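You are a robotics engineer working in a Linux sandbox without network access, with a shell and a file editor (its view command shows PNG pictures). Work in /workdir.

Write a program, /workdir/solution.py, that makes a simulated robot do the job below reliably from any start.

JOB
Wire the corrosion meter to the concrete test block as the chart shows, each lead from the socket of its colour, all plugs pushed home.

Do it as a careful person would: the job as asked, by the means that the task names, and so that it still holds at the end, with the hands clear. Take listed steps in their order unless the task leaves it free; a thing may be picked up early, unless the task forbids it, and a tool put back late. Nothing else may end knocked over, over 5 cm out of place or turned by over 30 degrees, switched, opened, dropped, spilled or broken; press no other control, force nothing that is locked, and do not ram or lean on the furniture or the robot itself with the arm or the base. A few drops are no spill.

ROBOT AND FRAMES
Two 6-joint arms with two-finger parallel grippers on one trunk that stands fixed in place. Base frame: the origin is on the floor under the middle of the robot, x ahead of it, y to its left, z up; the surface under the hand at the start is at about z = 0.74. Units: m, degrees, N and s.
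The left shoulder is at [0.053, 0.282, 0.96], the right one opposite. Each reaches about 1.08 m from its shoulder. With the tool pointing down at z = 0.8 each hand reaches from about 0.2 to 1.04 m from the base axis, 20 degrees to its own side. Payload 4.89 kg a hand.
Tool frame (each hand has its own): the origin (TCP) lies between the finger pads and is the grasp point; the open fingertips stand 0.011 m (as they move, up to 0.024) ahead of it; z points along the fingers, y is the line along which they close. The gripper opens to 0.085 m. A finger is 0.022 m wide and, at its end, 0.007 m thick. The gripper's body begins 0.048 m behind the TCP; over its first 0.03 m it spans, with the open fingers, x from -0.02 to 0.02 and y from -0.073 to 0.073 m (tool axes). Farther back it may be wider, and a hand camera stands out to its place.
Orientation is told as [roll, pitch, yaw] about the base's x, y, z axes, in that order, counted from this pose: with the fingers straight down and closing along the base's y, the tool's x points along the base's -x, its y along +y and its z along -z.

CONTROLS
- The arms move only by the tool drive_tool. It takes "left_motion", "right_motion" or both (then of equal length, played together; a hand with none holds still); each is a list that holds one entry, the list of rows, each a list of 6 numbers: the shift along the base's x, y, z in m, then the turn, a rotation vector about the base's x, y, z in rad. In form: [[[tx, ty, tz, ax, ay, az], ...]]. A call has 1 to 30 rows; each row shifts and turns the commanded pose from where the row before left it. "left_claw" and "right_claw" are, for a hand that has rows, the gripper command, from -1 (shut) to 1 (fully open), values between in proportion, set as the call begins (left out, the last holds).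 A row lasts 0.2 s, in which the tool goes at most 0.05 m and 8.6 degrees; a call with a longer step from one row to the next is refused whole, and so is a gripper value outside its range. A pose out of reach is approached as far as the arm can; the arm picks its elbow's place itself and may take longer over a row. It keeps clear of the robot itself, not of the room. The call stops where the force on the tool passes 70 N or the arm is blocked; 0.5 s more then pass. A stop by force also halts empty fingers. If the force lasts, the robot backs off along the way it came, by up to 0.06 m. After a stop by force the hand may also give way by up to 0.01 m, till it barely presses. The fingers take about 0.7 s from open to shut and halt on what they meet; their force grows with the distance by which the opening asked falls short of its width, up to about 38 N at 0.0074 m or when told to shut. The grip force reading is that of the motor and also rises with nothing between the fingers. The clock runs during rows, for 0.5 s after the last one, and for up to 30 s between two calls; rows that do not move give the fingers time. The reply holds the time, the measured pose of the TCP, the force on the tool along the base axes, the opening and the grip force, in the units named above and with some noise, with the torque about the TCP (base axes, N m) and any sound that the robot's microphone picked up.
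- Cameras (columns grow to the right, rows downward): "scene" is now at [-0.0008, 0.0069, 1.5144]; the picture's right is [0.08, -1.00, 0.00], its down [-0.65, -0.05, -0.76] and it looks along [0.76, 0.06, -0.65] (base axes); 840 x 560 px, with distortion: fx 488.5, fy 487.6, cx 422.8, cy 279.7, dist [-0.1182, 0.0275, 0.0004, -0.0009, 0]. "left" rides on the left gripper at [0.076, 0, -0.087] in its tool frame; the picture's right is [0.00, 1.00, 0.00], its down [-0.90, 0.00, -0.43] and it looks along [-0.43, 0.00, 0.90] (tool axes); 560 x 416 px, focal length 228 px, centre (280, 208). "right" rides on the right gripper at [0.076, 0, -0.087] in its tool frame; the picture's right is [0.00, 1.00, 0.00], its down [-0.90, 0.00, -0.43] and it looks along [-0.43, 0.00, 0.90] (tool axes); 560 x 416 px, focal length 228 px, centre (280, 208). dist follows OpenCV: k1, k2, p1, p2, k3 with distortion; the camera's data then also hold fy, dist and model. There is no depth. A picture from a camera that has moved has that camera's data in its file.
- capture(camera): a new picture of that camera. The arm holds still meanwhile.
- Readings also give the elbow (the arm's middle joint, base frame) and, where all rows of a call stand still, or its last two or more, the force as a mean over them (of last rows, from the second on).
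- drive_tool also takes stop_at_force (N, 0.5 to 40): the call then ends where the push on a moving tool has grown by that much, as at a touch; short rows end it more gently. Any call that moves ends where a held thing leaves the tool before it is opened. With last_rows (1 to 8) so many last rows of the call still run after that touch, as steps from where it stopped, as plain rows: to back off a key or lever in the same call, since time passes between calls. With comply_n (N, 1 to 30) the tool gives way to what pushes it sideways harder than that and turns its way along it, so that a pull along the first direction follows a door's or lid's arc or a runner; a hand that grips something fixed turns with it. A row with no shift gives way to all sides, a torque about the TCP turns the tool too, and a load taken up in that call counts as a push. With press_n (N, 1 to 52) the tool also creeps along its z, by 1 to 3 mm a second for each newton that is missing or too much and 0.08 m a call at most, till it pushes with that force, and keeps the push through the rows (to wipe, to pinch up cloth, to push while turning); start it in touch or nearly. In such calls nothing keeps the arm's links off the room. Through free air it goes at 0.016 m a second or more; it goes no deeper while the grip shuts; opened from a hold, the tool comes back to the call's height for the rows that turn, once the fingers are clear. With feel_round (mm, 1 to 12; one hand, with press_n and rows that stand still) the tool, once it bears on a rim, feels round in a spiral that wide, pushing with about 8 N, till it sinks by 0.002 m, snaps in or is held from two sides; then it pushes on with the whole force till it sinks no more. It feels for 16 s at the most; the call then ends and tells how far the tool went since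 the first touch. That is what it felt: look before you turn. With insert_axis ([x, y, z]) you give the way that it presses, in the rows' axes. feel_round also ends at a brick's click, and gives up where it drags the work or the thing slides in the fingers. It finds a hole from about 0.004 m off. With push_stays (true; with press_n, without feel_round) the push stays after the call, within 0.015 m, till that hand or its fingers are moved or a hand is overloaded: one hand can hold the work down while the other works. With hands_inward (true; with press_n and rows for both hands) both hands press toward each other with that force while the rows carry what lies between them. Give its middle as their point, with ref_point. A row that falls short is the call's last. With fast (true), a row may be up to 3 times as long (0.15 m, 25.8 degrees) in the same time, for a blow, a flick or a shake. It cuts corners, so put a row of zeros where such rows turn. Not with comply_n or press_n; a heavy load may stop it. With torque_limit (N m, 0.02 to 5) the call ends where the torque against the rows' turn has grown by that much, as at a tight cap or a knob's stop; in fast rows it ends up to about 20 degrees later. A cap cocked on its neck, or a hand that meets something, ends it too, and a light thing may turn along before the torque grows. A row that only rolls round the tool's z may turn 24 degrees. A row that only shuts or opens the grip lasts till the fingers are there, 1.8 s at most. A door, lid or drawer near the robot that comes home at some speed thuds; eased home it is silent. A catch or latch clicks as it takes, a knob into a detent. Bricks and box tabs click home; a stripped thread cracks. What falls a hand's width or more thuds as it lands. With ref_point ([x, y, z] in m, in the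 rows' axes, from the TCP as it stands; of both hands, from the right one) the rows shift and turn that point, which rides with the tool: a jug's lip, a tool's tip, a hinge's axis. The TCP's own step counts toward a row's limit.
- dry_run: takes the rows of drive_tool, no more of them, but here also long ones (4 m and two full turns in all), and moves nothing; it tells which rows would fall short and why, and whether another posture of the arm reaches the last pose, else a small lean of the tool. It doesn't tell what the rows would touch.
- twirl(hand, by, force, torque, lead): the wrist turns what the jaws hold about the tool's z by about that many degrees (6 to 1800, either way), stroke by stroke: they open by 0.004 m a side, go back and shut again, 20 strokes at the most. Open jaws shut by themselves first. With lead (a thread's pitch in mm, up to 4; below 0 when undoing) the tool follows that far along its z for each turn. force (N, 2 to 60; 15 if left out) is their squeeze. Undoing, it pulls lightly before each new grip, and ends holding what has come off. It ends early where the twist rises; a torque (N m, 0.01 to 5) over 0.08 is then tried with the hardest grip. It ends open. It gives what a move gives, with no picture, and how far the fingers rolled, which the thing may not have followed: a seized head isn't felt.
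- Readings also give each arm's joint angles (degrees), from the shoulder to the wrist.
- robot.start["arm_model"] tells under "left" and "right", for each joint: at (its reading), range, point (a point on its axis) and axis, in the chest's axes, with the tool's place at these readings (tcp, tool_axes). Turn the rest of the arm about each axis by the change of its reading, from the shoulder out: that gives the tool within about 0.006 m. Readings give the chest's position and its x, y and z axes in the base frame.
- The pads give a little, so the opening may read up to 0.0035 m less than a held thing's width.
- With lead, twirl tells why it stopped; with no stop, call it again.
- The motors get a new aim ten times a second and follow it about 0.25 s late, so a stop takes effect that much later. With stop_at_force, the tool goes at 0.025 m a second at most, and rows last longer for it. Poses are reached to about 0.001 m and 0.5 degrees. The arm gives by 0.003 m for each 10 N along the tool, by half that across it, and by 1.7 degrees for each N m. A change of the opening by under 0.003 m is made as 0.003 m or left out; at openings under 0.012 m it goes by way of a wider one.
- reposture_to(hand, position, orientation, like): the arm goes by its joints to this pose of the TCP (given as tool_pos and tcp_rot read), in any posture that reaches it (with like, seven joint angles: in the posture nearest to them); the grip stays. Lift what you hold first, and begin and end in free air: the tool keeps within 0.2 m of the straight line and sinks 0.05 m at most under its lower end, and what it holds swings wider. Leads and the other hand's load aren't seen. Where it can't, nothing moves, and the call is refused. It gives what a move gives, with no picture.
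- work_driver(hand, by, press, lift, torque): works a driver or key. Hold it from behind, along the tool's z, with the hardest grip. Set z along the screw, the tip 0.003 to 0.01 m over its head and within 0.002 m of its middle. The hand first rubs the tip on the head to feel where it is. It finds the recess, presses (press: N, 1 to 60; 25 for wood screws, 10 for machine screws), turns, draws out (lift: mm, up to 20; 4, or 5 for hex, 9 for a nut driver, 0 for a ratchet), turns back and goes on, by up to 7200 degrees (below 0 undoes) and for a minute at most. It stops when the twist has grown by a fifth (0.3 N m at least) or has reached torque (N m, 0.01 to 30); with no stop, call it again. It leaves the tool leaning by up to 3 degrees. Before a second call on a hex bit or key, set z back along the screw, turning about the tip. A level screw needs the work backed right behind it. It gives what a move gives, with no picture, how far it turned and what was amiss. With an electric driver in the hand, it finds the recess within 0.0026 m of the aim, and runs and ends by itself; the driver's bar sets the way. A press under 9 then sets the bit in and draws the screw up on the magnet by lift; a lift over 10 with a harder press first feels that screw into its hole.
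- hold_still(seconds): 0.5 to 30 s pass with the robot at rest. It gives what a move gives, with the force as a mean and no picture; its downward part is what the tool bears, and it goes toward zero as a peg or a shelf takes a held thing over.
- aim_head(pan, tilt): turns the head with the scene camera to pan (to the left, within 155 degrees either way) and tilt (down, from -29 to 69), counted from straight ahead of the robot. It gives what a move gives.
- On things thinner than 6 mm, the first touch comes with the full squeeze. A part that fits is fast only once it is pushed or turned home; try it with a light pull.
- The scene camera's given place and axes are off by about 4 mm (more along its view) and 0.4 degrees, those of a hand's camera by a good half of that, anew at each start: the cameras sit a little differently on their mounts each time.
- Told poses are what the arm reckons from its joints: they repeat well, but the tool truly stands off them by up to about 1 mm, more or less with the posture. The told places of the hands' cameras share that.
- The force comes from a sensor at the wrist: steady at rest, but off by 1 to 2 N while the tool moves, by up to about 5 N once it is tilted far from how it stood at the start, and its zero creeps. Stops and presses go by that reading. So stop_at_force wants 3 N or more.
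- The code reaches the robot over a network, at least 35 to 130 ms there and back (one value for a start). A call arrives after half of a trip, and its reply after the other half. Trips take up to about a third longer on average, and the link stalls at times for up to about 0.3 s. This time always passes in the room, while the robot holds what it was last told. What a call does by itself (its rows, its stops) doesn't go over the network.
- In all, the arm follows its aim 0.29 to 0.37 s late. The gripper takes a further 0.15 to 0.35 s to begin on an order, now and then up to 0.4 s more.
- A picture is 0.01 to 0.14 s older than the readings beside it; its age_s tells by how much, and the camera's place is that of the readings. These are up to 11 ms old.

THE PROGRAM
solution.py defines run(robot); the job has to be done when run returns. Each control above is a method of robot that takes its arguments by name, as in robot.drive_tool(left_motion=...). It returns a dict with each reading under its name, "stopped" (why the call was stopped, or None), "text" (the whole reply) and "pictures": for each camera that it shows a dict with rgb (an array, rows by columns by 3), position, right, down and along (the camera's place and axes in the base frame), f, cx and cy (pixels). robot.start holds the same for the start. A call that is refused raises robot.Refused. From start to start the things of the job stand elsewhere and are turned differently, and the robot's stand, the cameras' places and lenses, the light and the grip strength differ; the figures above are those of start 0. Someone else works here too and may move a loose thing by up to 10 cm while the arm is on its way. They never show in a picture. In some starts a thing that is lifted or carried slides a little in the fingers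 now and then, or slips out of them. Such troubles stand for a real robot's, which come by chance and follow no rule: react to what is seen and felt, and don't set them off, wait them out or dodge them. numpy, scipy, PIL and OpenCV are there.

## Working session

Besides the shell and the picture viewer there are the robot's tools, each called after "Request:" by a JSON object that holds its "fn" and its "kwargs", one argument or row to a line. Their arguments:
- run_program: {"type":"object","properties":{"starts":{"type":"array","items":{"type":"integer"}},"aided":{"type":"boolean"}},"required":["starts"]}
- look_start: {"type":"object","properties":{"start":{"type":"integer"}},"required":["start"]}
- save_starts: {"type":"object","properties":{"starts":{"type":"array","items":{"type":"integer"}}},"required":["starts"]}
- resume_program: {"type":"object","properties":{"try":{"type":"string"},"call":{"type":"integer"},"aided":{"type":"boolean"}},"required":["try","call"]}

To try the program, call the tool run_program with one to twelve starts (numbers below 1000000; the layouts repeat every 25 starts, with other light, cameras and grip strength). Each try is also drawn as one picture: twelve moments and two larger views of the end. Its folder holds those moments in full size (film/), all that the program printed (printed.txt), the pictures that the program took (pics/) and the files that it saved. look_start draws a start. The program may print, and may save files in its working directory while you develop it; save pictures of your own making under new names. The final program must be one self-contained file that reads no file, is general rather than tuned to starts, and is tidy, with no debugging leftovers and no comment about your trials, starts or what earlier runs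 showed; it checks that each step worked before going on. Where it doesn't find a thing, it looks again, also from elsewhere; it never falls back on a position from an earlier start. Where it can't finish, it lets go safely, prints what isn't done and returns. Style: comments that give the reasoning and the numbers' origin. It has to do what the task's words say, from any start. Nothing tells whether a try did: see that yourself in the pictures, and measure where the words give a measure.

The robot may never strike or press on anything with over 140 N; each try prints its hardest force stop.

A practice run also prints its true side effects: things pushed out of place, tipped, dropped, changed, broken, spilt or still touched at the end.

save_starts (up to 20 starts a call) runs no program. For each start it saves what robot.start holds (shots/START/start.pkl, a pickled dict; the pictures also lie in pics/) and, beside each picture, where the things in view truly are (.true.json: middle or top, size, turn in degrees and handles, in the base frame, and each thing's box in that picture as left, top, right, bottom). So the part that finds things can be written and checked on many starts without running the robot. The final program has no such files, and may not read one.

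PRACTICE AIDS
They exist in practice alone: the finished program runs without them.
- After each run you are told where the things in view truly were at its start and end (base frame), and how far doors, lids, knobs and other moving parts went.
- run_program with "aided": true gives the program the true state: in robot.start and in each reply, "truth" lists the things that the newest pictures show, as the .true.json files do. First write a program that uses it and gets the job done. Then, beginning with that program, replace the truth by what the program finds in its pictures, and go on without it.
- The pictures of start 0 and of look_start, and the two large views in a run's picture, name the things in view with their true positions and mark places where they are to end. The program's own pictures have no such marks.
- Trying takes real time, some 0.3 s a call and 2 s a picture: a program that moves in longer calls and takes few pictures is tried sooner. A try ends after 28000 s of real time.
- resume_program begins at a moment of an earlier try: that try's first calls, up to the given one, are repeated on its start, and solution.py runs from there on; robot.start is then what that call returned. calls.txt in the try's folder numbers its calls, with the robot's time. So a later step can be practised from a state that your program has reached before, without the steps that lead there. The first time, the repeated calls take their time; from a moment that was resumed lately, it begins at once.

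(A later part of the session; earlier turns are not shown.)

```bash
cd /workdir && sed -n 1,420p src/d_job.py
```

```text
# ---------------------------------------------------------------- grips

TILT = 13               # of the tool over a level plug: keeps the gripper's body clear of the panels
LIFT = 0.07             # takes a held plug over the wired ones and their cords
TRAVEL = BENCH + 0.17   # TCP height at which the whole hand clears both devices

# Openings that leave about 5 mm a side round a plug's width, its length and a cord.
SIDE_OPENING = 0.024
END_OPENING = 0.040
CORD_OPENING = 0.016


def hand_corners(opening):
    """Points on the outside of the hand, in tool axes: fingertips, knuckles, body, wrist and camera."""
    return np.vstack([box_corners((-x, -y, z), (x, y, z)) + (shift, 0, 0) for x, y, z, shift in (
        (FINGER_WIDTH / 2, opening / 2 + FINGER_THICKNESS, FINGERTIP, 0), (0.02, 0.048, -0.025, 0),
        (0.02, 0.073, -0.048, 0), (0.04, 0.06, -0.085, 0), (0.025, 0.025, -0.075, 0.08))])


def grip_from_above(point, yaw, gap):
    """Tool pose over a point, facing along yaw, with the fingers' lowest corners gap above the bench."""
    axes = tool_axes(yaw, TILT)
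    tips = np.r_[point[:2], BENCH + gap + FINGER_WIDTH / 2 * np.sin(np.radians(TILT))]
    return tips - FINGERTIP * axes[:, 2], axes


def side_grip(plug):
    """Takes a plug by its sides, a little behind its middle and just above any cord that lies beside it."""
    return grip_from_above(plug.centre - 0.003 * heading(plug.yaw), plug.yaw, CORD_WIDTH + 0.0005)


def end_grip(plug, yaw):
    """Pinches the body end to end, with the fingertips 3.8 mm above the axis of its pin and its cord.

    The hand faces along yaw with its thin side and leans back, so it fits right before a panel.
    """
    axes = tool_axes(yaw, 30)
    return plug.centre + axes @ (0.0045, 0, -FINGERTIP - 0.0038), axes


@dataclass
class Hold:
    """How a plug sits in the fingers: its centre in tool axes, and the tool's tilt that makes it level."""
    centre: np.ndarray
    tilt: float

    @property
    def axes(self):
        return tool_axes(0, self.tilt).T

    @property
    def tip(self):
        return self.centre + PIN_TIP * self.axes[:, 0]

    def moved(self, state):
        """After a shift in the plug's own axes, and a rise of its pin in degrees."""
        return Hold(self.centre + self.axes @ state[:3], self.tilt - state[3])


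# ---------------------------------------------------------------- the job

HOME_GAP = 0.0015       # between plug and panel: three times the error with which it is seen
ROUNDS = 48             # six steps for each plug; one that lies free takes a single step

# Shifts of the cameras from their places of rest: ahead, outward and up.
VIEWPOINTS = (0, 0, 0), (-0.04, -0.12, 0), (0.03, 0.08, -0.02)


class Unfinished(Exception):
    """The job can't go on."""


class Station:
    """A device, the arm that serves it, and the colour that each of its sockets is to get."""

    def __init__(self, name, arm, outward, tints):
        self.name, self.arm, self.outward, self.tints = name, arm, outward, tints
        self.row = None
        self.colours = COLOURS
        self.pushed = Counter()   # how often each colour's plug was pushed in
        self.wired = {}           # for each plug last seen in its socket, how far it stood off the panel

    def socket(self, colour):
        return self.row.disc(self.colours.index(colour))

    def find(self):
        """Find the row of sockets, and calibrate the camera on it."""
        for x, y in ((0.71, 0.0), (0.66, 0.08), (0.76, -0.08)):
            self.arm.move(np.array([x, y + 0.2 * self.outward - 0.07, BENCH + 0.26]), tool_axes(0, 12), opening=OPEN)
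            row, contrast = find_row(self.arm.look(), self.tints, SOCKET_HEIGHT, SOCKET_PITCH, DISC_RADIUS, (0.6, 1.05))
            if contrast < 0.33:
                continue
            views = []
            for offset, yaw, tilt in (((-0.08, -0.05, 0.09), 35, 40), ((-0.08, 0, 0.07), 0, 50), ((-0.08, 0.05, 0.09), -35, 40),
                                      ((-0.055, 0.05, 0.04), 0, TILT), ((-0.055, -0.05, 0.04), 0, TILT)):
                self.arm.move(row.centre + frame(row.yaw) @ offset, tool_axes(row.yaw + yaw, tilt))
                views.append(self.arm.look())
            row, mount, misfit = calibrate(views, self.tints, row)
            print(self.name, row.centre.round(4), round(row.yaw, 2), (mount * 1e3).round(1), round(misfit, 2))  #DEV
            self.arm.shift((-0.03, 0, 0.1))
            if misfit < 0.6:
                self.row, self.arm.mount = row, mount
                return
        raise Unfinished(f"the {self.name}'s sockets weren't found")

    def rise(self):
        position = self.arm.aim[0]
        if position[2] < TRAVEL - 0.005:
            self.arm.move(np.r_[position[:2], TRAVEL])

    def rest(self, offset=(0, 0, 0)):
        """Open the hand high over its side of the bench, from where the camera sees the loose plugs."""
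        self.rise()
        above = np.array([-0.094, 0.09 * self.outward, 0.19]) + np.multiply(offset, (1, self.outward, 1))
        position = self.row.centre + frame(self.row.yaw) @ above
        if np.linalg.norm(position - self.arm.aim[0]) > 0.001:
            self.arm.move(position, tool_axes(self.row.yaw, 0), opening=OPEN)


class Job:
    def __init__(self, robot):
        self.meter = Station("meter", Arm(robot, "left"), 1, COLOURS)
        self.block = Station("block", Arm(robot, "right"), -1, ("grey",) * 4)
        self.stations = self.meter, self.block
        self.setbacks = Counter()   # failed attempts, by station and colour
        self.stuck = Counter()      # the same, since that plug was last drawn elsewhere
        self.overview = {}          # the newest maps from each station's place of rest

    def open_ends(self, colour):
        return [station for station in self.stations if colour not in station.wired]

    def open_sockets(self):
        return [(station, colour) for colour in COLOURS for station in self.open_ends(colour)]

    # ---- looking

    def read_chart(self):
        arm, row = self.meter.arm, self.meter.row
        arm.move(row.centre + (-0.06, -0.1, 0.2), tool_axes(0, 40))
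        for offset in ((0, -0.1, 0.27), (0.02, -0.06, 0.25), (-0.02, -0.14, 0.29)):
            arm.move(row.centre + offset)
            colours = read_chart(arm.look(), row.centre[0])
            if colours:
                self.block.colours = colours
                return
        raise Unfinished("the chart couldn't be read")

    def lead_maps(self, arm, subject="loose"):
        """Take a picture of the "loose", "wired" or "held" plugs, and blank what can't be one of them."""
        view = arm.look()
        position, axes = arm.pose
        hand = np.zeros(view.rgb.shape[:2], bool)
        cases, wired = hand.copy(), hand.copy()
        hand[340:] = True   # the gripper's body
        for side in (1, -1):
            inner, outer = side * (arm.width / 2 - 0.0005), side * (arm.width / 2 + 0.012)
            hand |= view.shows_box(position, axes, (-0.012, inner, -0.06), (0.012, outer, FINGERTIP + 0.001))
            hand |= view.shows_box(position, axes, (-0.02, outer, -0.07), (0.02, side * 0.09, 0.002))
        for station in self.stations:
            turn = frame(station.row.yaw)
            cases |= view.shows_box(station.row.centre, turn, CASE[0] - 0.001, CASE[1] + 0.001)
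            for colour in station.wired:
                wired |= view.shows_box(station.socket(colour), turn, (-0.043, -0.008, -0.008), (0, 0.008, 0.008))
        row = self.meter.row
        bench = view.shows_box(row.centre, frame(row.yaw), *BENCH_TOP) & ~(hand | cases | wired)
        if subject == "held":
            bench[200:, 250:310] = False   # between the fingers
        hidden = {"loose": ~bench, "wired": hand | cases, "held": np.zeros_like(hand)}[subject]
        return LeadMaps(view, hidden, bench)

    def survey(self, offset):
        """The loose plugs, each with the station that it is to go to."""
        sightings = []
        for station in self.stations:
            station.rest(offset)
            maps = self.overview[station] = self.lead_maps(station.arm)
            reach = np.sort([-0.25 * station.outward, 0.42 * station.outward])
            low, high = station.row.centre[:2] + (-BENCH_FRONT, reach[0]), station.row.centre[:2] + (0.09, reach[1])
            sightings += [plug for colour in COLOURS if self.open_ends(colour) for plug in maps.lying_plugs(colour, low, high)]
        middle = (self.meter.row.centre[1] + self.block.row.centre[1]) / 2
        tasks = []
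        for colour in COLOURS:
            ends = self.open_ends(colour)
            plugs = [plug for plug in distinct(sightings) if plug.colour == colour and plug.score > 0.55][:len(ends)]
            plugs.sort(key=lambda plug: -plug.centre[1])
            if len(plugs) < len(ends):
                ends = [station for station in ends if plugs and (plugs[0].centre[1] - middle) * station.outward > 0]
            tasks += zip(ends, plugs)
        return tasks

    def see_hold(self, arm, colour, hold):
        """Where the plug now sits in the fingers, or None if it isn't seen there."""
        maps = self.lead_maps(arm, "held")
        position, axes = arm.pose

        def pose(state):
            return position + axes @ hold.moved(state).centre, axes @ hold.moved(state).axes

        spread = np.array([0.003, 0.001, 0.0015, 5])
        rough, score = maps.fit(colour, pose, np.zeros(4), spread, lambda state: 1.5 * state / spread)
        if score < 0.3:
            print(f"   hold {(rough * (1e3, 1e3, 1e3, 1)).round(1)} s{score:.2f} lost")  #DEV
            return None
        # Sideways the outline is sure, and it takes out the camera's error, as the socket's place shares it.
        sideways = rough * (0, 1, 0, 0)
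        rows = mark_rows(maps.view, *pose(rough))
        if rows is None:
            print(f"   hold {(rough * (1e3, 1e3, 1e3, 1)).round(1)} s{score:.2f} no pin")  #DEV
            state = rough
        else:
            # The body hides more of the pin as that dips, 0.5 px a degree; a row is good to 0.4 px.
            def misfit(state):
                centre, turn = pose(state)
                return np.r_[(maps.view.pixels(centre + MARKS @ turn.T)[:, 1] - rows) / 0.4, (state - sideways) / spread]

            state = least_squares(misfit, rough, x_scale=spread).x
        # A plug that lay flat and stayed put is known better from the grip than from this picture.
        moved = abs(state[3]) > 3.5 or np.linalg.norm(state[[0, 2]]) > 0.003
        print(f"   hold {(rough * (1e3, 1e3, 1e3, 1)).round(1)} {(state * (1e3, 1e3, 1e3, 1)).round(1)} s{score:.2f} {'MOVED' if moved else ''} {'CROSSED' if maps.crossed(colour, *pose(state)) else ''}")  #DEV
        return hold.moved(state if moved else sideways)

    def see_wired(self, station):
        """Note which of the pushed plugs sit in their sockets, and how far each stands off the panel."""
        row, turn = station.row, frame(station.row.yaw)
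        station.wired = {}
        station.rise()
        # From here the camera, which trails the fingers, looks straight down along the panel.
        for side in (0.02, 0.07, -0.02):
            above = 0.02, side * station.outward, TRAVEL - row.centre[2]
            station.arm.move(row.centre + turn @ above, tool_axes(row.yaw, 0))
            maps = self.lead_maps(station.arm, "wired")
            for colour in station.pushed.keys() - station.wired.keys():
                home = station.socket(colour) - turn[:, 0] * BODY_LENGTH / 2
                state, score = maps.fit(colour, lambda s: (home + turn @ (-s[0], s[1], 0), turn), (0, 0), 0.001)
                print(f"   gap {colour} {(state * 1e3).round(1)} s{score:.2f}")  #DEV
                if score > 0.4:
                    station.wired[colour] = state[0]
            if len(station.wired) == len(station.pushed):
                return

    # ---- planning

    def clearance(self, pose, opening):
        """The least distance from the hand to either device; below 0 where it would reach into one."""
        position, axes = pose
        points = position + hand_corners(opening) @ axes.T
        local = np.vstack([station.row.local(points) for station in self.stations])
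        return np.maximum(CASE[0] - local, local - CASE[1]).max(1).min()

    def can_take(self, plug, margin=0.008):
        """Whether the side grip fits, and the wrist, which turns by 175 degrees either way, can face along it."""
        return self.clearance(side_grip(plug), SIDE_OPENING) > margin and abs(plug.yaw) < 150

    def clutter(self, plug):
        """The share of the bench round a plug that other leads take up."""
        patch = plug.centre + level_grid((-0.03, -0.014), (0.036, 0.014), 0, 0.002) @ frame(plug.yaw).T
        return max((sample(maps.others(plug.colour), maps.view.pixels(patch)) > 0.5).mean() for maps in self.overview.values())

    def urgency(self, station, plug, plugs):
        """Lower goes first."""
        others = [other for other in plugs if other.colour != plug.colour]
        mates = [other for other in plugs if other.colour == plug.colour and other is not plug]
        if not self.can_take(plug):
            # It has to be got out before wired plugs hang over it.
            rank = -5.0
        elif len(self.open_ends(plug.colour)) == 1:
            # A lead is finished before the next is begun, which might drag its loose end away.
            rank = -1.5
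        else:
            # A wired cord buries what lies between its sockets and sweeps the bench's front edge.
            low, high = sorted(end.socket(plug.colour)[1] for end in self.stations)
            rank = 0.3 * sum(low - 0.03 < other.centre[1] < high + 0.03 for other in others)
            rank += min(0.0, 8 * (station.row.local(plug.centre)[0] + BENCH_FRONT - 0.05))
            # Of a lead's ends, first the one that leaves the other lying where it is.
            rank += sum(np.linalg.norm(mate.centre - station.socket(plug.colour)) + mate.crossed for mate in mates) if mates else 2
        crowded = any(np.all(np.abs((other.centre - plug.centre) @ frame(plug.yaw))[:2] < (0.035, 0.027)) for other in others)
        return rank + 0.5 * crowded + 2.5 * plug.crossed + 0.7 * self.setbacks[station, plug.colour]

    def free_place(self, plug, plugs):
        """A place near by, clear of other leads, where the plug can be taken by its sides."""
        best, best_cost = None, np.inf
        row = self.meter.row
        yaw = plug.yaw if abs(plug.yaw) < 135 else 110 * np.sign(plug.yaw)
        for back in np.arange(0, 0.15, 0.01):
            for along in (-0.04, -0.02, 0, 0.02):
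                place = Plug(plug.colour, plug.centre - back * heading(row.yaw) + along * heading(plug.yaw), yaw)
                if row.local(place.centre)[0] < 0.05 - BENCH_FRONT or not self.can_take(place, 0.025):
                    continue
                near = min([np.linalg.norm(other.centre - place.centre) for other in plugs if other is not plug] + [0.055])
                cost = back + abs(along) + self.clutter(place) + 10 * (0.055 - near)
                if cost < best_cost:
                    best, best_cost = place, cost
        return best

    # ---- handling

    def hover(self, station, pose, opening):
        """Bring the open hand 40 mm over a grip, and 10 mm short of it; False if it doesn't get there."""
        arm, (position, axes) = station.arm, pose
        above = position + 0.04 * UP - 0.01 * unit(axes[:, 2] * (1, 1, 0))
        if np.linalg.norm(above - arm.aim[0]) > 0.03:
            for other in self.stations:
                if other is not station and abs(other.arm.aim[0][1] - above[1]) < 0.25:
                    other.rest((0, 0.08, 0))
            station.rise()
            arm.move(np.r_[above[:2], TRAVEL], axes, opening=opening)
        return arm.move(above, axes)

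    def approach(self, station, plug, grip, opening):
        """Hover over a plug till a near look agrees with the hand's place; gives the plug as last seen."""
        for _ in range(4):
            if self.clearance(grip(plug), opening) < 0 or not self.hover(station, grip(plug), opening):
                return None
            # The search is wide, as the plug may have been moved since it was seen.
            seen = self.lead_maps(station.arm).lying_plugs(plug.colour, plug.centre[:2] - 0.12, plug.centre[:2] + 0.12)
            if not seen:
                return None
            now = min(seen, key=lambda other: np.linalg.norm(other.centre - plug.centre) - 0.1 * other.score)
            print(f"   hover {now.centre[:2].round(4)} {now.yaw:.0f} s{now.score:.2f} {'CROSSED' if now.crossed else ''}")  #DEV
            if np.linalg.norm(now.centre - plug.centre) < 0.01 and abs(wrap(now.yaw - plug.yaw)) < 15:
                return now
            plug = now
        return None

    def close_on(self, arm, pose, opening, width):
        """Bring the open fingers round something that wide and shut them; backs off if that fails."""
        hover, (position, axes) = arm.aim, pose
        arm.move(position - 0.018 * axes[:, 2], axes)
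        arm.move(position, axes, step=0.005, stop_at_force=6)
        short = (position - arm.pose[0]) @ axes[:, 2]
        if short < 0.003:
            arm.grip(0)
            print(f"   short {short:.4f} width {arm.width}")  #DEV
            if arm.holds(width):
                return True
            arm.grip(opening)
        else:  #DEV
            print(f"   short {short:.4f}")  #DEV
        arm.move(*hover)
        return False

    def move_away(self, station, plug, plugs):
        """Carry a plug that the side grip can't take to a free place."""
        arm, inward = station.arm, station.row.yaw
        facing = plug.yaw - 90 * np.sign(wrap(plug.yaw - inward))

        def grip(plug):
            yaw = facing + wrap(2 * (plug.yaw + 90 - facing)) / 2
            # Where a finger would meet the panel, the hand turns square to it by up to 8 degrees,
            # which the plug follows as the fingers shut; what is still missing it stays back.
            for most in (0, 4, 8):
                position, axes = end_grip(plug, yaw - np.clip(wrap(yaw - inward), -most, most))
                missing = 0.002 - self.clearance((position, axes), END_OPENING)
                if missing < 0:
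                    break
            return position - np.clip(missing, 0, 0.004) * heading(inward), axes

        place = self.free_place(plug, plugs)
        seen = place and self.approach(station, plug, grip, END_OPENING)
        if not seen or not self.close_on(arm, grip(seen), END_OPENING, BODY_LENGTH):
            return False
        position, axes = arm.aim
        turn = frame(place.yaw - plug.yaw)
        down = place.centre + turn @ (position - seen.centre)
        carried = arm.carry(position - 0.02 * axes[:, 2]) and arm.carry(down + 0.02 * UP, turn @ axes)
        arm.move(np.r_[arm.aim[0][:2], down[2] + 0.001], step=0.005, stop_at_force=4)
        arm.grip(END_OPENING)
        return carried

    def take_cord(self, colour, end):
        """Grip a lead by its cord, as near to that end as there is room; gives the arm and the place."""
        row = self.meter.row

        def grip(spot):
            point, yaw = spot
            yaws = [facing for facing in (wrap(yaw), wrap(yaw + 180)) if abs(facing) < 130]
            poses = [grip_from_above(point, facing, 0.0005) for facing in yaws]
            return max(poses, key=lambda pose: self.clearance(pose, CORD_OPENING))

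        # For about 0.16 m from a wired plug the cord hangs in the air, where it can't be ranged.
        anchors = [station.socket(colour) for station in self.stations if colour in station.wired]
        spots = [spot for maps in self.overview.values() for spot in maps.cord_spots(colour)
                 if self.clearance(grip(spot), CORD_OPENING) > 0.012 and row.local(spot[0])[0] > 0.015 - BENCH_FRONT
                 and distance(spot[0], end) > 0.05 and all(distance(spot[0], anchor) > 0.16 for anchor in anchors)]
        for _ in range(3):
            if not spots:
                break
            spot = min(spots, key=lambda other: distance(other[0], end))
            print(f"   spot {spot[0].round(3)} {spot[1]:.0f} end {end.round(3)} of {len(spots)}")  #DEV
            spots = [other for other in spots if distance(other[0], spot[0]) > 0.04]
            station = min(self.stations, key=lambda other: abs(other.row.centre[1] - spot[0][1]))
            position, axes = grip(spot)
            if not self.hover(station, (position, axes), CORD_OPENING):
                continue
            # Only a cord that lies on the bench shows at the same place from here too.
            near = [point for point, _ in self.lead_maps(station.arm).cord_spots(colour)]
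            point = min(near, key=lambda other: distance(other, spot[0]), default=None)
            if near and distance(point, spot[0]) < 0.02:
                if self.close_on(station.arm, (position + point - spot[0], axes), CORD_OPENING, SQUEEZED_CORD):
                    return station.arm, point
        return None, None

    def tug(self, station, colour, plug=None):
        """Draw a plug that is out of reach, or out of sight, into the open by its cord."""
        row = station.row
        if plug:
            end = plug.centre
        else:
            cord = np.vstack([maps.on_bench(maps.maps[colour]) for maps in self.overview.values()] + [row.centre])
            end = cord[(cord[:, 1] * station.outward).argmax()]
        arm, point = self.take_cord(colour, end)
        if not arm:
            return
        # Drawn on by as far as the plug is away, the cord leaves the plug on this clear spot.
        target = row.local(point + unit(point - end) * np.clip(distance(point, end), 0.07, 0.15))
        target[0] = np.clip(target[0], 0.04 - BENCH_FRONT, -0.11)
        pull = (row.centre + frame(row.yaw) @ target - point) * (1, 1, 0)
        if arm.carry(arm.aim[0] + 0.012 * UP):
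            arm.shift(pull, step=0.005, stop_at_force=5)
        arm.grip(CORD_OPENING)
```

```bash
cd /workdir && sed -n 420,900p src/d_job.py; cat src/z_dev.py
```

```text
        arm.grip(CORD_OPENING)

    def back_off(self, station, depth):
        """Bring a held plug straight back till the tool is that far before the panel."""
        excess = station.row.local(station.arm.aim[0])[0] + depth
        return excess < 0 or station.arm.carry(station.arm.aim[0] - excess * heading(station.row.yaw))

    def present(self, station, colour, hold):
        """Carry a held plug before its socket and see how it sits; None if it is snagged, lost or askew."""
        arm, row = station.arm, station.row
        # From here the camera sees the plug against the plain bench, and the hand clears the wired plugs.
        ready = station.socket(colour) - 0.115 * heading(row.yaw) + 0.045 * UP
        if not (self.back_off(station, 0.075) and arm.carry(ready, tool_axes(row.yaw, 0)) and arm.holds(BODY_WIDTH)):
            print(f"   SNAG {arm.force} {arm.width}")  #DEV
            return None
        hold = self.see_hold(arm, colour, hold)
        return hold if hold and abs(hold.tilt - TILT) < 12 else None

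    def push_home(self, station, home):
        """Push ever harder till the plug snaps; home is the tool's place once the plug is in."""
        arm, inward = station.arm, heading(station.row.yaw)

        def push(limit):
            # The arm gives under the push, so it is aimed well beyond.
            arm.shift(((home - arm.aim[0]) @ inward + 0.012) * inward, step=0.002, stop_at_force=limit)
            print(f"   push {limit} {arm.snapped} {((arm.pose[0] - home + 0.018 * inward) * 1e3).round(1)} {arm.force}")  #DEV

        # The fingers hold a plug against about 40 N.
        for limit in (20, 28, 34, 40):
            push(limit)
            if arm.snapped:
                push(max(limit, 34))   # the snap comes up to 2 mm early
                return True
        return (home - arm.pose[0]) @ inward < 0.002

    def insert(self, station, colour, hold, lean):
        """Put a presented plug into its socket, its pin raised by lean; draws it out again if it jams."""
        arm, row = station.arm, station.row
        inward = heading(row.yaw)
        axes = tool_axes(row.yaw, hold.tilt + lean)
        touch = station.socket(colour) - axes @ hold.tip + 0.0003 * UP
        if not arm.carry(touch - 0.02 * inward + 0.012 * UP, axes):
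            print(f"   SNAG {arm.force} {arm.width}")  #DEV
            return False
        arm.move_exactly(touch - 0.006 * inward, axes, step=0.01)
        arm.look()  #DEV
        if not arm.holds(BODY_WIDTH):
            return False
        arm.snapped = False
        # The socket's spring is met 5 mm in, so what stops the pin before that is the rim.
        if not arm.move(touch + 0.0035 * inward, step=0.002, stop_at_force=6):
            print(f"   probe False {((arm.pose[0] - touch) * 1e3).round(1)} {arm.force}")  #DEV
            arm.drive([STILL] * 3, press_n=10, feel_round=5, insert_axis=inward.tolist())
            arm.aim = arm.pose
            print(f"   feel {arm.snapped} {((arm.pose[0] - touch) * 1e3).round(1)} {arm.force} {arm.reply[arm.side + '_tcp_rot']}")  #DEV
        else:  #DEV
            print(f"   probe True {((arm.pose[0] - touch) * 1e3).round(1)} {arm.force}")  #DEV
        entered = (arm.pose[0] - touch) @ inward > 0.002
        if entered and self.push_home(station, touch + (PIN_TIP - BODY_LENGTH / 2) * inward):
            return True
        arm.shift(-((arm.aim[0] - touch) @ inward + 0.02) * inward, step=0.004)
        return False

    def plug_in(self, station, colour, hold):
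        # The push bends the wrist so that the pin dips. A pin that is 5 degrees off jams.
        for lean in (0.5, 3, -3):
            hold = self.present(station, colour, hold)
            if not hold:
                return False
            if self.insert(station, colour, hold, lean):
                return True
        return False

    def put_back(self, station, pose):
        """Lay a held plug down where it was taken, which is known to be free."""
        arm, (position, axes) = station.arm, pose
        if arm.width > BODY_WIDTH / 2:
            self.back_off(station, 0.1)
            arm.carry(position + LIFT * UP, axes)
            arm.move(np.r_[arm.aim[0][:2], position[2]], step=0.005, stop_at_force=4)

    def wire(self, station, plug):
        """Take a plug from the bench and push it into its socket; True once it is seen there."""
        arm, colour = station.arm, plug.colour
        plug = self.approach(station, plug, side_grip, SIDE_OPENING)
        if not plug or not self.close_on(arm, side_grip(plug), SIDE_OPENING, BODY_WIDTH):
            return False
        position, axes = taken_at = arm.pose
        # The shut fingers have centred the plug, which still lies level.
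        tilt = np.degrees(np.arcsin(axes[:, 2] @ heading(plug.yaw)))
        hold = Hold((plug.centre - position) @ axes * (1, 0, 1), tilt)
        pushed = False
        try:
            pushed = arm.carry(position + LIFT * UP) and self.plug_in(station, colour, hold)
        finally:
            if not pushed:
                self.put_back(station, taken_at)
            arm.grip(SIDE_OPENING)
        if pushed:
            station.pushed[colour] += 1
            self.check(station)
        return colour in station.wired

    def push_again(self, station, colour):
        arm, row, gap = station.arm, station.row, station.wired[colour]
        inward = heading(row.yaw)
        centre = station.socket(colour) - (BODY_LENGTH / 2 + gap) * inward
        position, axes = side_grip(Plug(colour, centre, row.yaw))
        position += (centre[2] - LYING) * UP
        station.pushed[colour] += 1
        pose = position, axes
        if self.hover(station, pose, SIDE_OPENING) and self.close_on(arm, pose, SIDE_OPENING, BODY_WIDTH):
            arm.snapped = False
            self.push_home(station, position + gap * inward)
            arm.grip(SIDE_OPENING)

    def check(self, station):
        """Look the plugs over, and push on any that stands off its panel, three times in all at most."""
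        while True:
            self.see_wired(station)
            proud = [colour for colour, gap in station.wired.items() if gap > HOME_GAP and station.pushed[colour] < 3]
            if not proud:
                return
            print(f"   AGAIN {proud[0]}")  #DEV
            self.push_again(station, proud[0])

    # ---- the whole job

    def handle(self, tasks):
        """Do the next thing for the most urgent of the loose plugs."""
        plugs = [plug for _, plug in tasks]
        station, plug = min(tasks, key=lambda task: self.urgency(*task, plugs))
        end = station, plug.colour
        way = "tug" if self.stuck[end] >= (1 if plug.crossed else 2) else "wire" if self.can_take(plug) else "move"  #DEV
        print(f"{way} {plug.colour} {station.name} {plug.centre[:2].round(3)} {plug.yaw:.0f} s{plug.score:.2f} {'CROSSED' if plug.crossed else ''} of {len(tasks)}")  #DEV
        # Where the fingers can't get a clean hold, the plug is first drawn to another place.
        if self.stuck[end] >= (1 if plug.crossed else 2):
            self.stuck[end] = 0
            self.tug(station, plug.colour, plug)
        elif not (self.wire(station, plug) if self.can_take(plug) else self.move_away(station, plug, plugs)):
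            self.stuck[end] += 1
            self.setbacks[end] += 1

    def do(self):
        for station in (self.block, self.meter):
            station.find()
            station.rest()
        self.read_chart()
        for _ in range(ROUNDS):
            # The bench is looked over anew before each step, since moving one lead shifts others.
            tasks = next(filter(None, map(self.survey, VIEWPOINTS)), None)
            if tasks:
                self.handle(tasks)
            else:
                print("nothing seen")  #DEV
                end = min(self.open_sockets(), key=lambda end: self.setbacks[end])
                self.setbacks[end] += 1
                self.tug(*end)
            for station in self.stations:
                station.rest()
            # Work on the later leads may have pulled at the earlier ones, or a cord may have hidden a plug.
            if not tasks or not self.open_sockets():
                for station in self.stations:
                    if station.pushed:
                        self.check(station)
                        station.rest()
            if not self.open_sockets():
                return

    def leave(self):
        """Open the fingers where they are, then take both hands back from the work."""
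        for station in self.stations:
            station.arm.grip(station.arm.width + 0.01)
            if station.row:
                station.rest((-0.1, 0, 0.08))

    def left_undone(self):
        undone = [f"the {colour} lead isn't plugged into the {station.name}" for station, colour in self.open_sockets()]
        return undone + [f"the {colour} plug stands {gap * 1000:.0f} mm off the {station.name}"
                         for station in self.stations for colour, gap in station.wired.items() if gap > HOME_GAP]


def run(robot):
    robot = Logged(robot)  #DEV
    job = Job(robot)
    try:
        job.do()
    except (Unfinished, robot.Refused) as reason:
        print("Stopped:", reason)
    finally:
        job.leave()
    undone = job.left_undone()
    print("Not done: " + "; ".join(undone) if undone else "All eight plugs are home.")
    robot.finish(job)  #DEV


VERBOSE = False
import pickle, builtins, traceback
_log = open("log.txt", "w")
def print(*a):
    builtins.print(*a, file=_log, flush=True)
class Logged:
    def __init__(s, robot):
        s.r = robot; s.start = robot.start; s.Refused = robot.Refused; s.last = robot.start; s.n = 0; s.calls = 0
        s.f = open("detail.txt", "w")
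    def __getattr__(s, name):
        def call(**k):
            r = getattr(s.r, name)(**k); s.calls += 1
            if name == "capture":
                pic = dict(r["pictures"][k["camera"]]); pic["read"] = {a: b for a, b in s.last.items() if a not in ("pictures", "truth", "arm_model")}
                pic["truth"] = r.get("truth"); pic["side"] = k["camera"]
                pic["tag"] = [f.name for f in traceback.extract_stack()[:-1] if f.name not in ("look", "lead_maps")][-1]
                rgb = pic.pop("rgb"); pic["png"] = cv2.imencode(".png", rgb)[1]
                pickle.dump(pic, open(f"shot{s.n:03d}_{k['camera']}_{pic['tag']}.pkl", "wb"))
                builtins.print(s.calls, "shot", s.n, pic["tag"], file=s.f, flush=True)
                _log.write(f"[{s.n}]"); s.n += 1
            else:
                s.last = r
                h = "left" if "left_motion" in k or k.get("hand") == "left" else "right"
                extra = [l for l in r["text"].split("\n") if not l.startswith(("t:", "left_", "right_", "chest", "head "))]
                builtins.print(s.calls, h[0], r["t"], {a: b for a, b in k.items() if "motion" not in a}, r[h + "_tool_pos"], r[h + "_tcp_rot"], r[h + "_wrist_force"], r[h + "_width"], r[h + "_gripper_force"], extra, file=s.f, flush=True)
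                if (r["stopped"] and "as much as was asked" not in r["stopped"]) and "it sank" not in r["stopped"] or any("heard" in l and "snap" not in l for l in extra):
                    print("   !!", s.calls, [e for e in extra if "joints allow" not in e])
            return r
        return call
    def finish(s, job):
        pickle.dump({st.name: (st.row.centre, st.row.yaw, st.arm.mount, st.colours, set(st.wired), st.arm.camera) for st in job.stations if st.row}, open("state.pkl", "wb"))
        print("END t", s.last["t"], "calls", s.calls, [sorted(st.wired) for st in job.stations])
        builtins.print("END t", s.last["t"], [len(st.wired) for st in job.stations])
```

```bash
cd /workdir && cat src/b_see.py; cat res.py; cat sh.sh
```

```text
# ---------------------------------------------------------------- pictures

class View:
    """One picture of a hand camera. mount is the camera's error: a shift and a turn in its own axes."""

    def __init__(self, picture, mount):
        self.rgb = picture["rgb"].astype(np.float32)
        # In logarithms, brightness and colour cast are offsets that drop out of differences.
        self.log = np.log(cv2.GaussianBlur(self.rgb, (0, 0), 0.7) + 8)
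        self.told = np.array(picture["position"]), np.array([picture[k] for k in ("right", "down", "along")])
        self.focal = picture["f"]
        self.middle = np.array([picture["cx"], picture["cy"]]) - 0.5
        self.remount(mount)

    def remount(self, mount):
        place, axes = self.told
        self.place = place + mount[:3] @ axes
        self.axes = Rotation.from_rotvec(mount[3:]).as_matrix() @ axes

    def pixels(self, points):
        seen = (points - self.place) @ self.axes.T
        return self.middle + self.focal * seen[..., :2] / np.maximum(seen[..., 2:], 1e-3)

    def contains(self, points):
        pixels = self.pixels(points)
        return bool(((pixels > 0) & (pixels < self.rgb.shape[1::-1])).all())

    def rays(self):
        rows, columns = np.indices(self.rgb.shape[:2])
        slopes = (np.dstack([columns, rows]) - self.middle) / self.focal
        return np.dstack([slopes, np.ones_like(rows)]) @ self.axes

    def shows_box(self, origin, axes, low, high):
        """Mask of the pixels whose rays pass through a box."""
        start, ways = (self.place - origin) @ axes, self.rays() @ axes + 1e-12
        first, second = (low - start) / ways, (high - start) / ways
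        return np.minimum(first, second).max(2).clip(0) < np.maximum(first, second).min(2)


def sample(image, pixels, outside=0.0):
    shape = pixels.shape[:-1]
    places = pixels.reshape(-1, shape[-1], 2).astype(np.float32)
    values = cv2.remap(image, places, None, cv2.INTER_LINEAR, borderValue=[outside] * 4)
    return values.reshape(shape + image.shape[2:])


def level_grid(low, high, z, step):
    x, y = np.meshgrid(np.arange(low[0], high[0], step), np.arange(low[1], high[1], step), indexing="ij")
    return np.dstack([x, y, np.full_like(x, z)])


# ---------------------------------------------------------------- sockets and chart

# Weights on red, green and blue under which each disc stands out from its panel.
TINTS = {"green": (-0.5, 1, -0.5), "blue": (-1, 0, 1), "red": (1, -1, 0),
         "white": (1 / 3,) * 3, "grey": (-1 / 3,) * 3}


@dataclass
class Row:
    """Four upright discs side by side; yaw is the way into their face."""
    centre: np.ndarray
    yaw: float
    pitch: float = SOCKET_PITCH

    def disc(self, index):
        return self.centre + (1.5 - index) * self.pitch * heading(self.yaw + 90)

    def rim(self, index, radius, count):
        angles = np.arange(count) * 2 * np.pi / count
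        ring = np.outer(np.cos(angles), heading(self.yaw + 90)) + np.outer(np.sin(angles), UP)
        return self.disc(index) + radius * ring

    def local(self, points):
        return (points - self.centre) @ frame(self.yaw)


def find_row(view, tints, height, pitch, radius, x_range):
    """The best row of discs at that height above the bench, and the contrast of its faintest disc."""
    step = 0.002
    grid = level_grid((x_range[0], -0.7), (x_range[1], 0.7), BENCH + height, step)
    ring = Row(np.zeros(3), 0, 0).rim(0, radius, 8)
    inner, outer = (np.array([sample(view.log, view.pixels(grid + scale * r), np.nan) for r in ring])
                    for scale in (0.52, 1.32))
    # Lettering or a line may spoil one sample inside a disc and two outside it.
    contrast = {tint: np.sort(inner @ TINTS[tint], 0)[1] - np.sort(outer @ TINTS[tint], 0)[-3] for tint in set(tints)}
    in_view = np.isfinite(outer).all((0, 3))
    best, best_score = None, -np.inf
    for yaw in range(-24, 25, 2):
        discs = []
        for index, tint in enumerate(tints):
            shift = Row(np.zeros(3), yaw, pitch).disc(index) / step
            discs.append(cv2.warpAffine(np.where(in_view, contrast[tint], -1).astype(np.float32),
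                                        np.float32([[1, 0, -shift[1]], [0, 1, -shift[0]]]),
                                        in_view.shape[::-1], borderValue=-1))
        score = np.min(discs, 0) + 0.1 * np.mean(discs, 0)
        cell = np.unravel_index(score.argmax(), score.shape)
        if score[cell] > best_score:
            best, best_score = Row(grid[cell], yaw, pitch), score[cell]
    return best, best_score


def edge_offsets(image, pixels, normals, reach):
    """How far along each normal the image falls most steeply, to a fraction of a pixel."""
    steps = np.arange(-reach - 1, reach + 1.01, 0.25)
    profile = sample(image, pixels[:, None] + steps[:, None] * normals[:, None])
    fall = profile[:, :-8] - profile[:, 8:]
    near_peak = np.abs(np.arange(fall.shape[1]) - fall.argmax(1)[:, None]) <= 8
    weight = np.maximum(fall - 0.6 * fall.max(1, keepdims=True), 0) * near_peak + 1e-9
    return weight @ steps[4:-4] / weight.sum(1)


def sight_discs(view, tints, row):
    """(index, rim pixels, outward normals) for each disc that the open fingers leave in view."""
    discs = []
    for index, tint in enumerate(tints):
        rim = view.pixels(row.rim(index, DISC_RADIUS, 24))
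        normals = unit(np.roll(rim, 1, 0) - np.roll(rim, -1, 0))[:, ::-1] * [1, -1]
        normals *= np.sign(((rim - rim.mean(0)) * normals).sum(1))[:, None]
        # The open fingers fill the picture below row 240, but for 80 px to each side of its middle.
        sideways, lowest = np.abs(rim[:, 0] - view.middle[0]).max(), rim[:, 1].max()
        if lowest < 232 and sideways < 260 or lowest < 350 and sideways < 70:
            discs.append((index, view.rgb @ np.float32(TINTS[tint]), rim, normals))
    if not discs:
        return []
    # The row is known to a few millimetres only, so first slide all rims together onto the discs.
    shifts = np.mgrid[-14:15, -14:15].reshape(2, -1).T[:, None]
    fit = sum((sample(image, rim + shifts - 1.5 * normals) - sample(image, rim + shifts + 1.5 * normals)).sum(1)
              for _, image, rim, normals in discs)
    shift = shifts[fit.argmax()]
    return [(index, rim + shift + normals * edge_offsets(image, rim + shift, normals, 3)[:, None], normals)
            for index, image, rim, normals in discs]


def calibrate(views, tints, row):
    """Fit the row and the camera's mount to views from several sides; also gives the misfit in px."""
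    # The mount is good to about 2.5 mm and 0.25 degrees; a rim pixel is trusted to about 1 px.
    spread = np.array([0.0025] * 3 + [np.radians(0.25)] * 3)
    state = np.r_[row.centre[:2], row.yaw, DISC_RADIUS, np.zeros(6)]

    def row_of(state):
        # The height isn't fitted: views from above can't tell it from the camera's own error.
        return Row(np.r_[state[:2], BENCH + SOCKET_HEIGHT], state[2])

    def misfit(state):
        errors = [state[4:] / spread]
        for view, discs in zip(views, sightings):
            view.remount(state[4:])
            errors += [((view.pixels(row_of(state).rim(index, state[3], 24)) - rim) * normals).sum(1)
                       for index, rim, normals in discs]
        return np.concatenate(errors)

    for _ in range(2):
        sightings = [sight_discs(view, tints, row_of(state)) for view in views]
        if sum(map(len, sightings)) < len(views):
            return row, np.zeros(6), np.inf
        fit = least_squares(misfit, state, loss="soft_l1", x_scale=np.r_[0.001, 0.001, 1, 0.001, spread])
        state = fit.x
    return row_of(state), state[4:], np.median(np.abs(fit.fun))


def read_chart(view, face):
    """The colours on the block's terminals from left to right, or None if the chart isn't clear."""
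    dots, contrast = find_row(view, ["grey"] * 4, CHART_HEIGHT, CHART_PITCH, CHART_DOT, (face + 0.1, face + 0.35))
    tints = []
    for index in range(4):
        # A patch of paper just over the dot, with the line somewhere in it.
        across = dots.disc(index) + np.outer(np.linspace(-0.015, 0.015, 31), heading(dots.yaw + 90))
        patch = sample(view.log, view.pixels(across + np.outer(CHART_STUB, UP)[:, None])).mean(0)
        change = patch - np.median(patch, 0)
        tints.append({colour: (change @ TINTS[colour]).max() for colour in ("green", "blue", "red")})
    # The white line has no tint: it is the one that is left.
    orders = sorted(((sum(tint.get(colour, 0) for tint, colour in zip(tints, order)), order)
                     for order in permutations(COLOURS)), reverse=True)
    print("chart", round(contrast, 2), dots, [round(o[0], 2) for o in orders[:2]])  #DEV
    return orders[0][1] if contrast > 0.3 and orders[0][0] - orders[1][0] > 0.15 else None


# ---------------------------------------------------------------- plugs

@dataclass
class Plug:
    colour: str
    centre: np.ndarray   # of the body
    yaw: float           # the way that the pin points
    score: float = 0.0   # how well its outline fits, 0 to 1
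    crossed: bool = False  # another lead lies over its body or its pin


def round_part(start, end, start_radius, end_radius):
    angles = np.arange(8) * np.pi / 4
    return np.array([(x, radius * np.cos(a), radius * np.sin(a))
                     for x, radius in ((start, start_radius), (end, end_radius)) for a in angles])


HALF_BODY = np.array([BODY_LENGTH, BODY_WIDTH, BODY_WIDTH]) / 2
BODY = np.vstack([box_corners(bevel - HALF_BODY, HALF_BODY - bevel) for bevel in 0.0012 * (1 - np.eye(3))])
RELIEF = round_part(-HALF_BODY[0], RELIEF_END, 0.0045, 0.003)
CORD_END = round_part(RELIEF_END, RELIEF_END - 0.014, 0.002, 0.002)
PIN = round_part(HALF_BODY[0], PIN_TIP, 0.002, 0.002)


def outside_by(view, corners, pixels):
    """How far (px) each pixel lies outside the outline of a convex part; below 0 inside."""
    corners = view.pixels(corners)
    hull = corners[cv2.convexHull(corners.astype(np.float32), returnPoints=False)[:, 0]]
    normals = unit(np.roll(hull, -1, 0) - hull)[:, ::-1] * [1, -1]
    return (pixels @ normals.T - (hull * normals).sum(1)).max(1)


class LeadMaps:
    """How strongly each pixel of a view shows each lead's colour; hidden marks the pixels to ignore."""

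    def __init__(self, view, hidden, bench):
        self.view = view
        self.visible = (~hidden).astype(np.float32)
        tone = self.bench_tone(view.log, bench)
        change = view.log - tone
        red, blue, light = change[..., 0] - change[..., 1], change[..., 2] - change[..., 1], change.mean(2)
        # Each map is scaled to about 1 by how that colour differs from the green bench.
        # White lacks the bench's green, of which glare leaves little; the black fingers lack it too.
        neutral = (red + blue) / np.maximum(tone @ np.float32([-1, 2, -1]), 0.12)
        pale = (red > -0.02) & (red < 0.35) & (blue > 0.01) & (blue < 0.3)
        strengths = {"red": (red - 0.2) / 0.7,
                     "green": np.minimum(-red / 0.36, -blue / 0.28),
                     "blue": np.minimum(blue - 0.1, blue - red - 0.1) / 0.45,
                     "white": pale * np.minimum(neutral + light.clip(0) - 0.2, (light + 0.55) / 0.3)}
        # In strong light a white plug runs into the sensor's limit of 255, which falsifies its hue.
        clipped = (view.rgb.max(2) > 245) & (view.rgb.min(2) > 190) & (light > 0.15)
        self.maps = {colour: np.where(clipped, colour == "white", strength.clip(0, 1)) * self.visible
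                     for colour, strength in strengths.items()}

    @staticmethod
    def bench_tone(log, bench):
        """The bench's own colour at each pixel: a local mean that weeds out what lies on it."""
        def blur(image):
            small = cv2.resize(image, None, fx=0.25, fy=0.25, interpolation=cv2.INTER_AREA)
            return cv2.resize(cv2.GaussianBlur(small, (0, 0), 4), log.shape[1::-1])

        tone = usual = np.median(log[bench], 0)
        for spread in (0.3, 0.15, 0.1):
            change = log - tone
            oddness = np.linalg.norm(change - 0.8 * change.mean(2, keepdims=True), axis=2)
            weight = (bench / (1 + (oddness / spread) ** 4)).astype(np.float32)
            tone = (blur(log * weight[..., None]) + 1e-3 * usual) / (blur(weight)[..., None] + 1e-3)
        return tone

    def others(self, *colours):
        return np.max([strength for other, strength in self.maps.items() if other not in colours], 0)

    def fit(self, colour, pose, start, steps, prior=lambda state: []):
        """Fit a plug's outline; pose turns a state into its centre and axes. Gives state and score."""
        def outside(state, parts):
            centre, axes = pose(state)
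            return np.min([outside_by(self.view, centre + part @ axes.T, pixels) for part in parts], 0)

        def misfit(state):
            drawn = expit(-outside(state, (BODY, RELIEF, CORD_END)) / 0.6)
            return np.r_[weight * (drawn - shown), prior(state)]

        state, others = np.array(start, float), self.others(colour)
        for margin in (7, 4):
            centre, axes = pose(state)
            if not self.view.contains(centre + np.r_[BODY, RELIEF] @ axes.T):
                return state, 0.0
            corners = self.view.pixels(centre + np.r_[BODY, CORD_END, PIN] @ axes.T)
            low = np.maximum(corners.min(0) - margin, 0).astype(int)
            high = np.minimum(corners.max(0) + margin, self.visible.shape[::-1]).astype(int)
            pixels = np.mgrid[low[0]:high[0], low[1]:high[1]].reshape(2, -1).T
            pixels = pixels[outside(state, (BODY, RELIEF, PIN)) < margin]
            at = pixels[:, 1], pixels[:, 0]
            body = outside(state, (BODY,)) < -1
            # Another lead may lie over this one, so where it shows nothing is known.
            weight = self.visible[at] * (1 - 2 * others[at]).clip(0)
            shown = self.maps[colour][at]
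            level = np.percentile(shown[body], 70) if body.any() else 0
            shown = (shown / max(level, 0.45)).clip(0, 1)
            state = least_squares(misfit, state, x_scale=steps, max_nfev=15).x
        body = outside(state, (BODY,)) < -1
        around = outside(state, (BODY, RELIEF, CORD_END)) > 1.5
        relief = (outside(state, (RELIEF, CORD_END)) < 0) & (outside(state, (BODY,)) > 1)

        def mean(part):
            # What is hidden counts half against a plug.
            return (weight * shown)[part].sum() / ((weight[part] + 1).sum() / 2 + 1e-6)

        return state, (mean(body) - 2 * mean(around)) * min(1.0, 0.5 + mean(relief))

    def crossed(self, colour, centre, axes):
        """Whether another lead shows on the line along the top of a plug's body and pin."""
        line = centre + np.linspace((-0.012, 0, HALF_BODY[2]), (PIN_TIP, 0, 0.003), 47) @ axes.T
        body, pin = np.split(self.view.pixels(line)[None], [26], axis=1)
        # The pin's glint looks white. A cord shows over 3 mm on end.
        shown = np.r_[sample(self.others(colour), body)[0], sample(self.others(colour, "white"), pin)[0]]
        return np.min([shown[:-3], shown[1:-2], shown[2:-1], shown[3:]], 0).max() > 0.5

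    def lying_plugs(self, colour, low, high):
        """The plugs of a colour that lie on the bench between the corners low and high."""
        step = 0.001
        grid = level_grid(low, high, LYING, step)
        pixels = self.view.pixels(grid)
        # Over 11 mm a body fills the window, while a cord 4 mm thick fills under half of it.
        filled = cv2.blur(sample(self.maps[colour], pixels), (11, 11))
        plugs = []
        for _ in range(5):
            cell = np.unravel_index(filled.argmax(), filled.shape)
            if filled[cell] < 0.4:
                break
            cv2.circle(filled, (int(cell[1]), int(cell[0])), 26, 0, -1)
            centre, yaw = self.long_axis(colour, grid[cell])
            fits = [self.fit(colour, lambda s: (np.r_[s[:2], LYING], frame(s[2])),
                             (*centre[:2], yaw + turn), (step, step, 3)) for turn in (0, 180)]
            state, score = max(fits, key=lambda fit: fit[1])
            print("    cand", colour, state.round(3), [round(f[1], 2) for f in fits]) if VERBOSE else None  #DEV
            if score > 0.45:
                centre = np.r_[state[:2], LYING]
                plugs.append(Plug(colour, centre, wrap(state[2]), score, self.crossed(colour, centre, frame(state[2]))))
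        return distinct(plugs)

    def long_axis(self, colour, near):
        """Rough middle and direction of the body that contains the point near."""
        body = level_grid((-0.015, -0.005), (0.0151, 0.0051), 0, 0.0025).reshape(-1, 3)
        tries = [(near + along * heading(yaw) + across * heading(yaw + 90), yaw) for yaw in range(0, 180, 10)
                 for along in np.arange(-0.012, 0.0121, 0.003) for across in (-0.002, 0, 0.002)]
        turned = {yaw: body @ frame(yaw).T for yaw in range(0, 180, 10)}
        points = np.array([centre + turned[yaw] for centre, yaw in tries])
        shown = self.maps[colour] + 0.4 * self.others(colour)
        return tries[sample(shown, self.view.pixels(points)).sum(1).argmax()]

    def on_bench(self, strength):
        """Where the pixels of a map lie, if they show a cord on the bench."""
        rays = self.view.rays()[strength > 0.5]
        return self.view.place + rays * (BENCH + CORD_WIDTH / 2 - self.view.place[2]) / rays[:, 2:]

    def cord_spots(self, colour):
        """(point, yaw) of the places where a cord lies straight, with a finger's room from other leads."""
        own, others = self.on_bench(self.maps[colour]), self.on_bench(self.others(colour))
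        spots = []
        for point in own[::max(1, len(own) // 300)]:
            near = own[np.linalg.norm(own - point, axis=1) < 0.018]
            if len(near) < 20 or (np.linalg.norm(others - point, axis=1) < 0.016).sum() > 4:
                continue
            # Over 36 mm, the pixels of a straight cord spread by about 10 mm along it and 1 mm across.
            spreads, ways = np.linalg.eigh(np.cov(near[:, :2].T))
            if spreads[0] < 0.002 ** 2 and spreads[1] > 0.009 ** 2:
                spots.append((near.mean(0), np.degrees(np.arctan2(ways[1, 1], ways[0, 1]))))
        return spots


# Seen from behind, a held plug's outline ends at these points of its body's front edge and its pin's tip.
MARKS = np.array([[0.0155, 0, 0.0056], [PIN_TIP, 0, 0.0008]])


def mark_rows(view, centre, axes):
    """The picture rows of the marks of a held plug that sits about there, or None if its pin doesn't show."""
    down = np.array([[0.0, 1.0]])
    corners = view.pixels(centre + (MARKS[0] + [[0, -0.004, 0], [0, 0.004, 0]]) @ axes.T)
    plug, behind = sample(view.rgb, corners + [[(0, -4)], [(0, 5)]]).mean(1)
    front = (corners[:, 1] + edge_offsets(view.rgb @ (plug - behind), corners, down, 3)).mean()
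    # The brass pin has more of both red and green than of blue; nothing else on the bench has.
    brass = view.log[..., :2].min(2) - view.log[..., 2]
    tip = np.array([(view.pixels(centre + axes @ MARKS[1])[0] + beside, front + 9) for beside in (-0.7, 0, 0.7)])
    tip[:, 1] += edge_offsets(brass, tip, down, 5)
    pin, beyond = sample(brass, tip + [[(0, -2)], [(0, 3)]]).mean(1)
    return np.array([front, tip[:, 1].mean()]) if pin - beyond > 0.12 else None


def distinct(plugs):
    """The plugs by falling score, without second sightings of the same one."""
    kept = []
    for plug in sorted(plugs, key=lambda plug: -plug.score):
        if all(other.colour != plug.colour or np.linalg.norm(other.centre - plug.centre) > 0.02 for other in kept):
            kept.append(plug)
    return kept


import re,glob,sys,numpy as np
for d in sorted(glob.glob(sys.argv[1]),key=lambda d:int(d.split('start')[1])):
    t=open(d+'/log.txt').read()
    out=[]
    for blk in re.split(r'(?=(?:wire|move|tug) (?:green|blue|white|red) (?:meter|block))',t)[1:]:
        w=blk.split(); s=w[0][0].upper()+w[1][0]+w[2][0]
        P=re.findall(r'push (\d+) (\w+)',blk); sn=[p[0] for p in P if p[1]=='True']
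        if w[0]=='wire': s+=sn[0] if sn else '--'
        if w[0]!='wire' and 'width' not in blk: s+='!'
        for k,c in (('feel','f'),('MOVED','m'),('CROSSED','x'),('AGAIN','A'),('no pin','p'),('lost','L'),('!!','#'),('nothing','N'),('SNAG','S')):
            s+=c*min(blk.count(k),1 if c=='x' else 3)
        if blk.count('probe')>1: s+='R%d'%blk.count('probe')
        if blk.count('hover')>1: s+='h%d'%blk.count('hover')
        out.append(s)
    print(d.split('start')[1],' '.join(out),'|',*re.findall(r'END t (\S+)',t),*re.findall(r'Not done.*',t))
#!/bin/bash
sed -E 's/"(left|right) joints allow[^"]*",? ?//g; s/the force on the tool changed by as much as was asked; the commanded pose now lies on the row.s line, as far along as the tool got/TOUCH/; s/\(the readings are from after the stop\)//; s/the commanded pose is now the measured one//' | cut -c1-280
```

```bash
cd /workdir && python3 res.py 'runs/012*'; ls -d runs/012*
```

```text
21 Mbb Mrb Wwb20 Wwm20 Wrb20 Wrm34 Wbm28m Wbb20f Wgm28m Wgb20xA | 493.9
23 Mbb Mrm Wwb20 Wwm20 Wrm20 Wrb20 Wbm20 Wbb20m Wgb20 Wgm20m | 448.6
24 Mrb Wrb28 Wrm20 Wwb20 Wwm20 Wbm20 Wbb20 Wgb20 Wgm20AA | 477.4
1011 Mbb Mrm Wwm20 Wwb20xp Wrb20 Wrm20 Wgb20 Wgm20 Wbm20 Wbb--xS Tbbx Wbb--S Wbb-- Tbb Wbb20m | 591.6
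2014 Mbm Mbb Wwm-- Wrb20 Wrm20x Wgm20 Wgb28 Wwb20 Wbb20 Mbm! Mbm! Tbm Mbm! Mbm! Tbm Wwm20 Wbm-- Mbm Tbmx Wbm20 | 612.5
3019 Mgb Mbb Wrb20 Wrm20 Wwb20 Wwm20 Wgm20 Wgb28fmxp Wbm28 Wbb20m | 463.3
4002 Mgb Mbm Mbm Mbb Mrb Wwm28 Wwb28 Wrm28 Wrb20 Wgm20fm Wgb--S Wgb--S Tgb## Mgb!### Mgb!### Tgb Wbm28m Wbb28 Wgb20fm | 737.0
5003 Mbm Mbb Mrmx Mrb Wrb20 Wrm34 Wwb20 Wwm20 Wbm20 Wbb20 Wgb20 Wgm20 | 518.0
6005 Mgb Wwm28 Wwb20 Wrb28 Wrm28 Wgb20 Wgm20 Wbm20 Wbb20 | 430.4
7006 Mbm Mbb Mrb Wwb20 Wwm20 Wrb28 Wrm20 Wgb20 Wgm20 Wbm20 Wbb20 | 468.9
8007 Mbm Mbb Mrm Wwb20 Wwm20 Wrm20 Wrb28f Wbm20m Wbb20 Wgm28 Wgb34 | 493.8
9008 Mbm Mbb Wrm20 Wrb20 Wwb28 Wwm--mp Wwm20 Wgm20 Wgb20 Wbb20 Wbm20x# | 513.0
runs/012_start1011
runs/012_start2014
runs/012_start21
runs/012_start23
runs/012_start24
runs/012_start3019
runs/012_start4002
runs/012_start5003
runs/012_start6005
runs/012_start7006
runs/012_start8007
runs/012_start9008
```

```bash
cd /workdir && ls runs/012_start4002 | grep -v '^shot' ; ls runs/012_start4002/film; ls runs | head -50 | tr '\n' ' '
```

```text
calls.txt
detail.txt
film
film.png
log.txt
pics
printed.txt
solution.py
state.pkl
00_0s.png
01_35s.png
02_62s.png
03_98s.png
04_123s.png
05_172s.png
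06_226s.png
07_315s.png
08_394s.png
09_544s.png
10_639s.png
11_737s.png
003_start0 004_start0 005_start0 006_start11 007_start13 007_start14 007_start16 007_start18 007_start2 007_start22 007_start35 007_start37 007_start4 007_start44 007_start46 007_start8 008_start0 008_start1 008_start5 009_start10 009_start11 009_start12 009_start13 009_start14 009_start2 009_start3 009_start4 009_start6 009_start7 009_start8 009_start9 010_start11 010_start14 010_start2 010_start3 011_start11 011_start14 011_start15 011_start17 011_start19 011_start2 011_start20 011_start3 012_start1011 012_start2014 012_start21 012_start23 012_start24 012_start3019 012_start4002 
```

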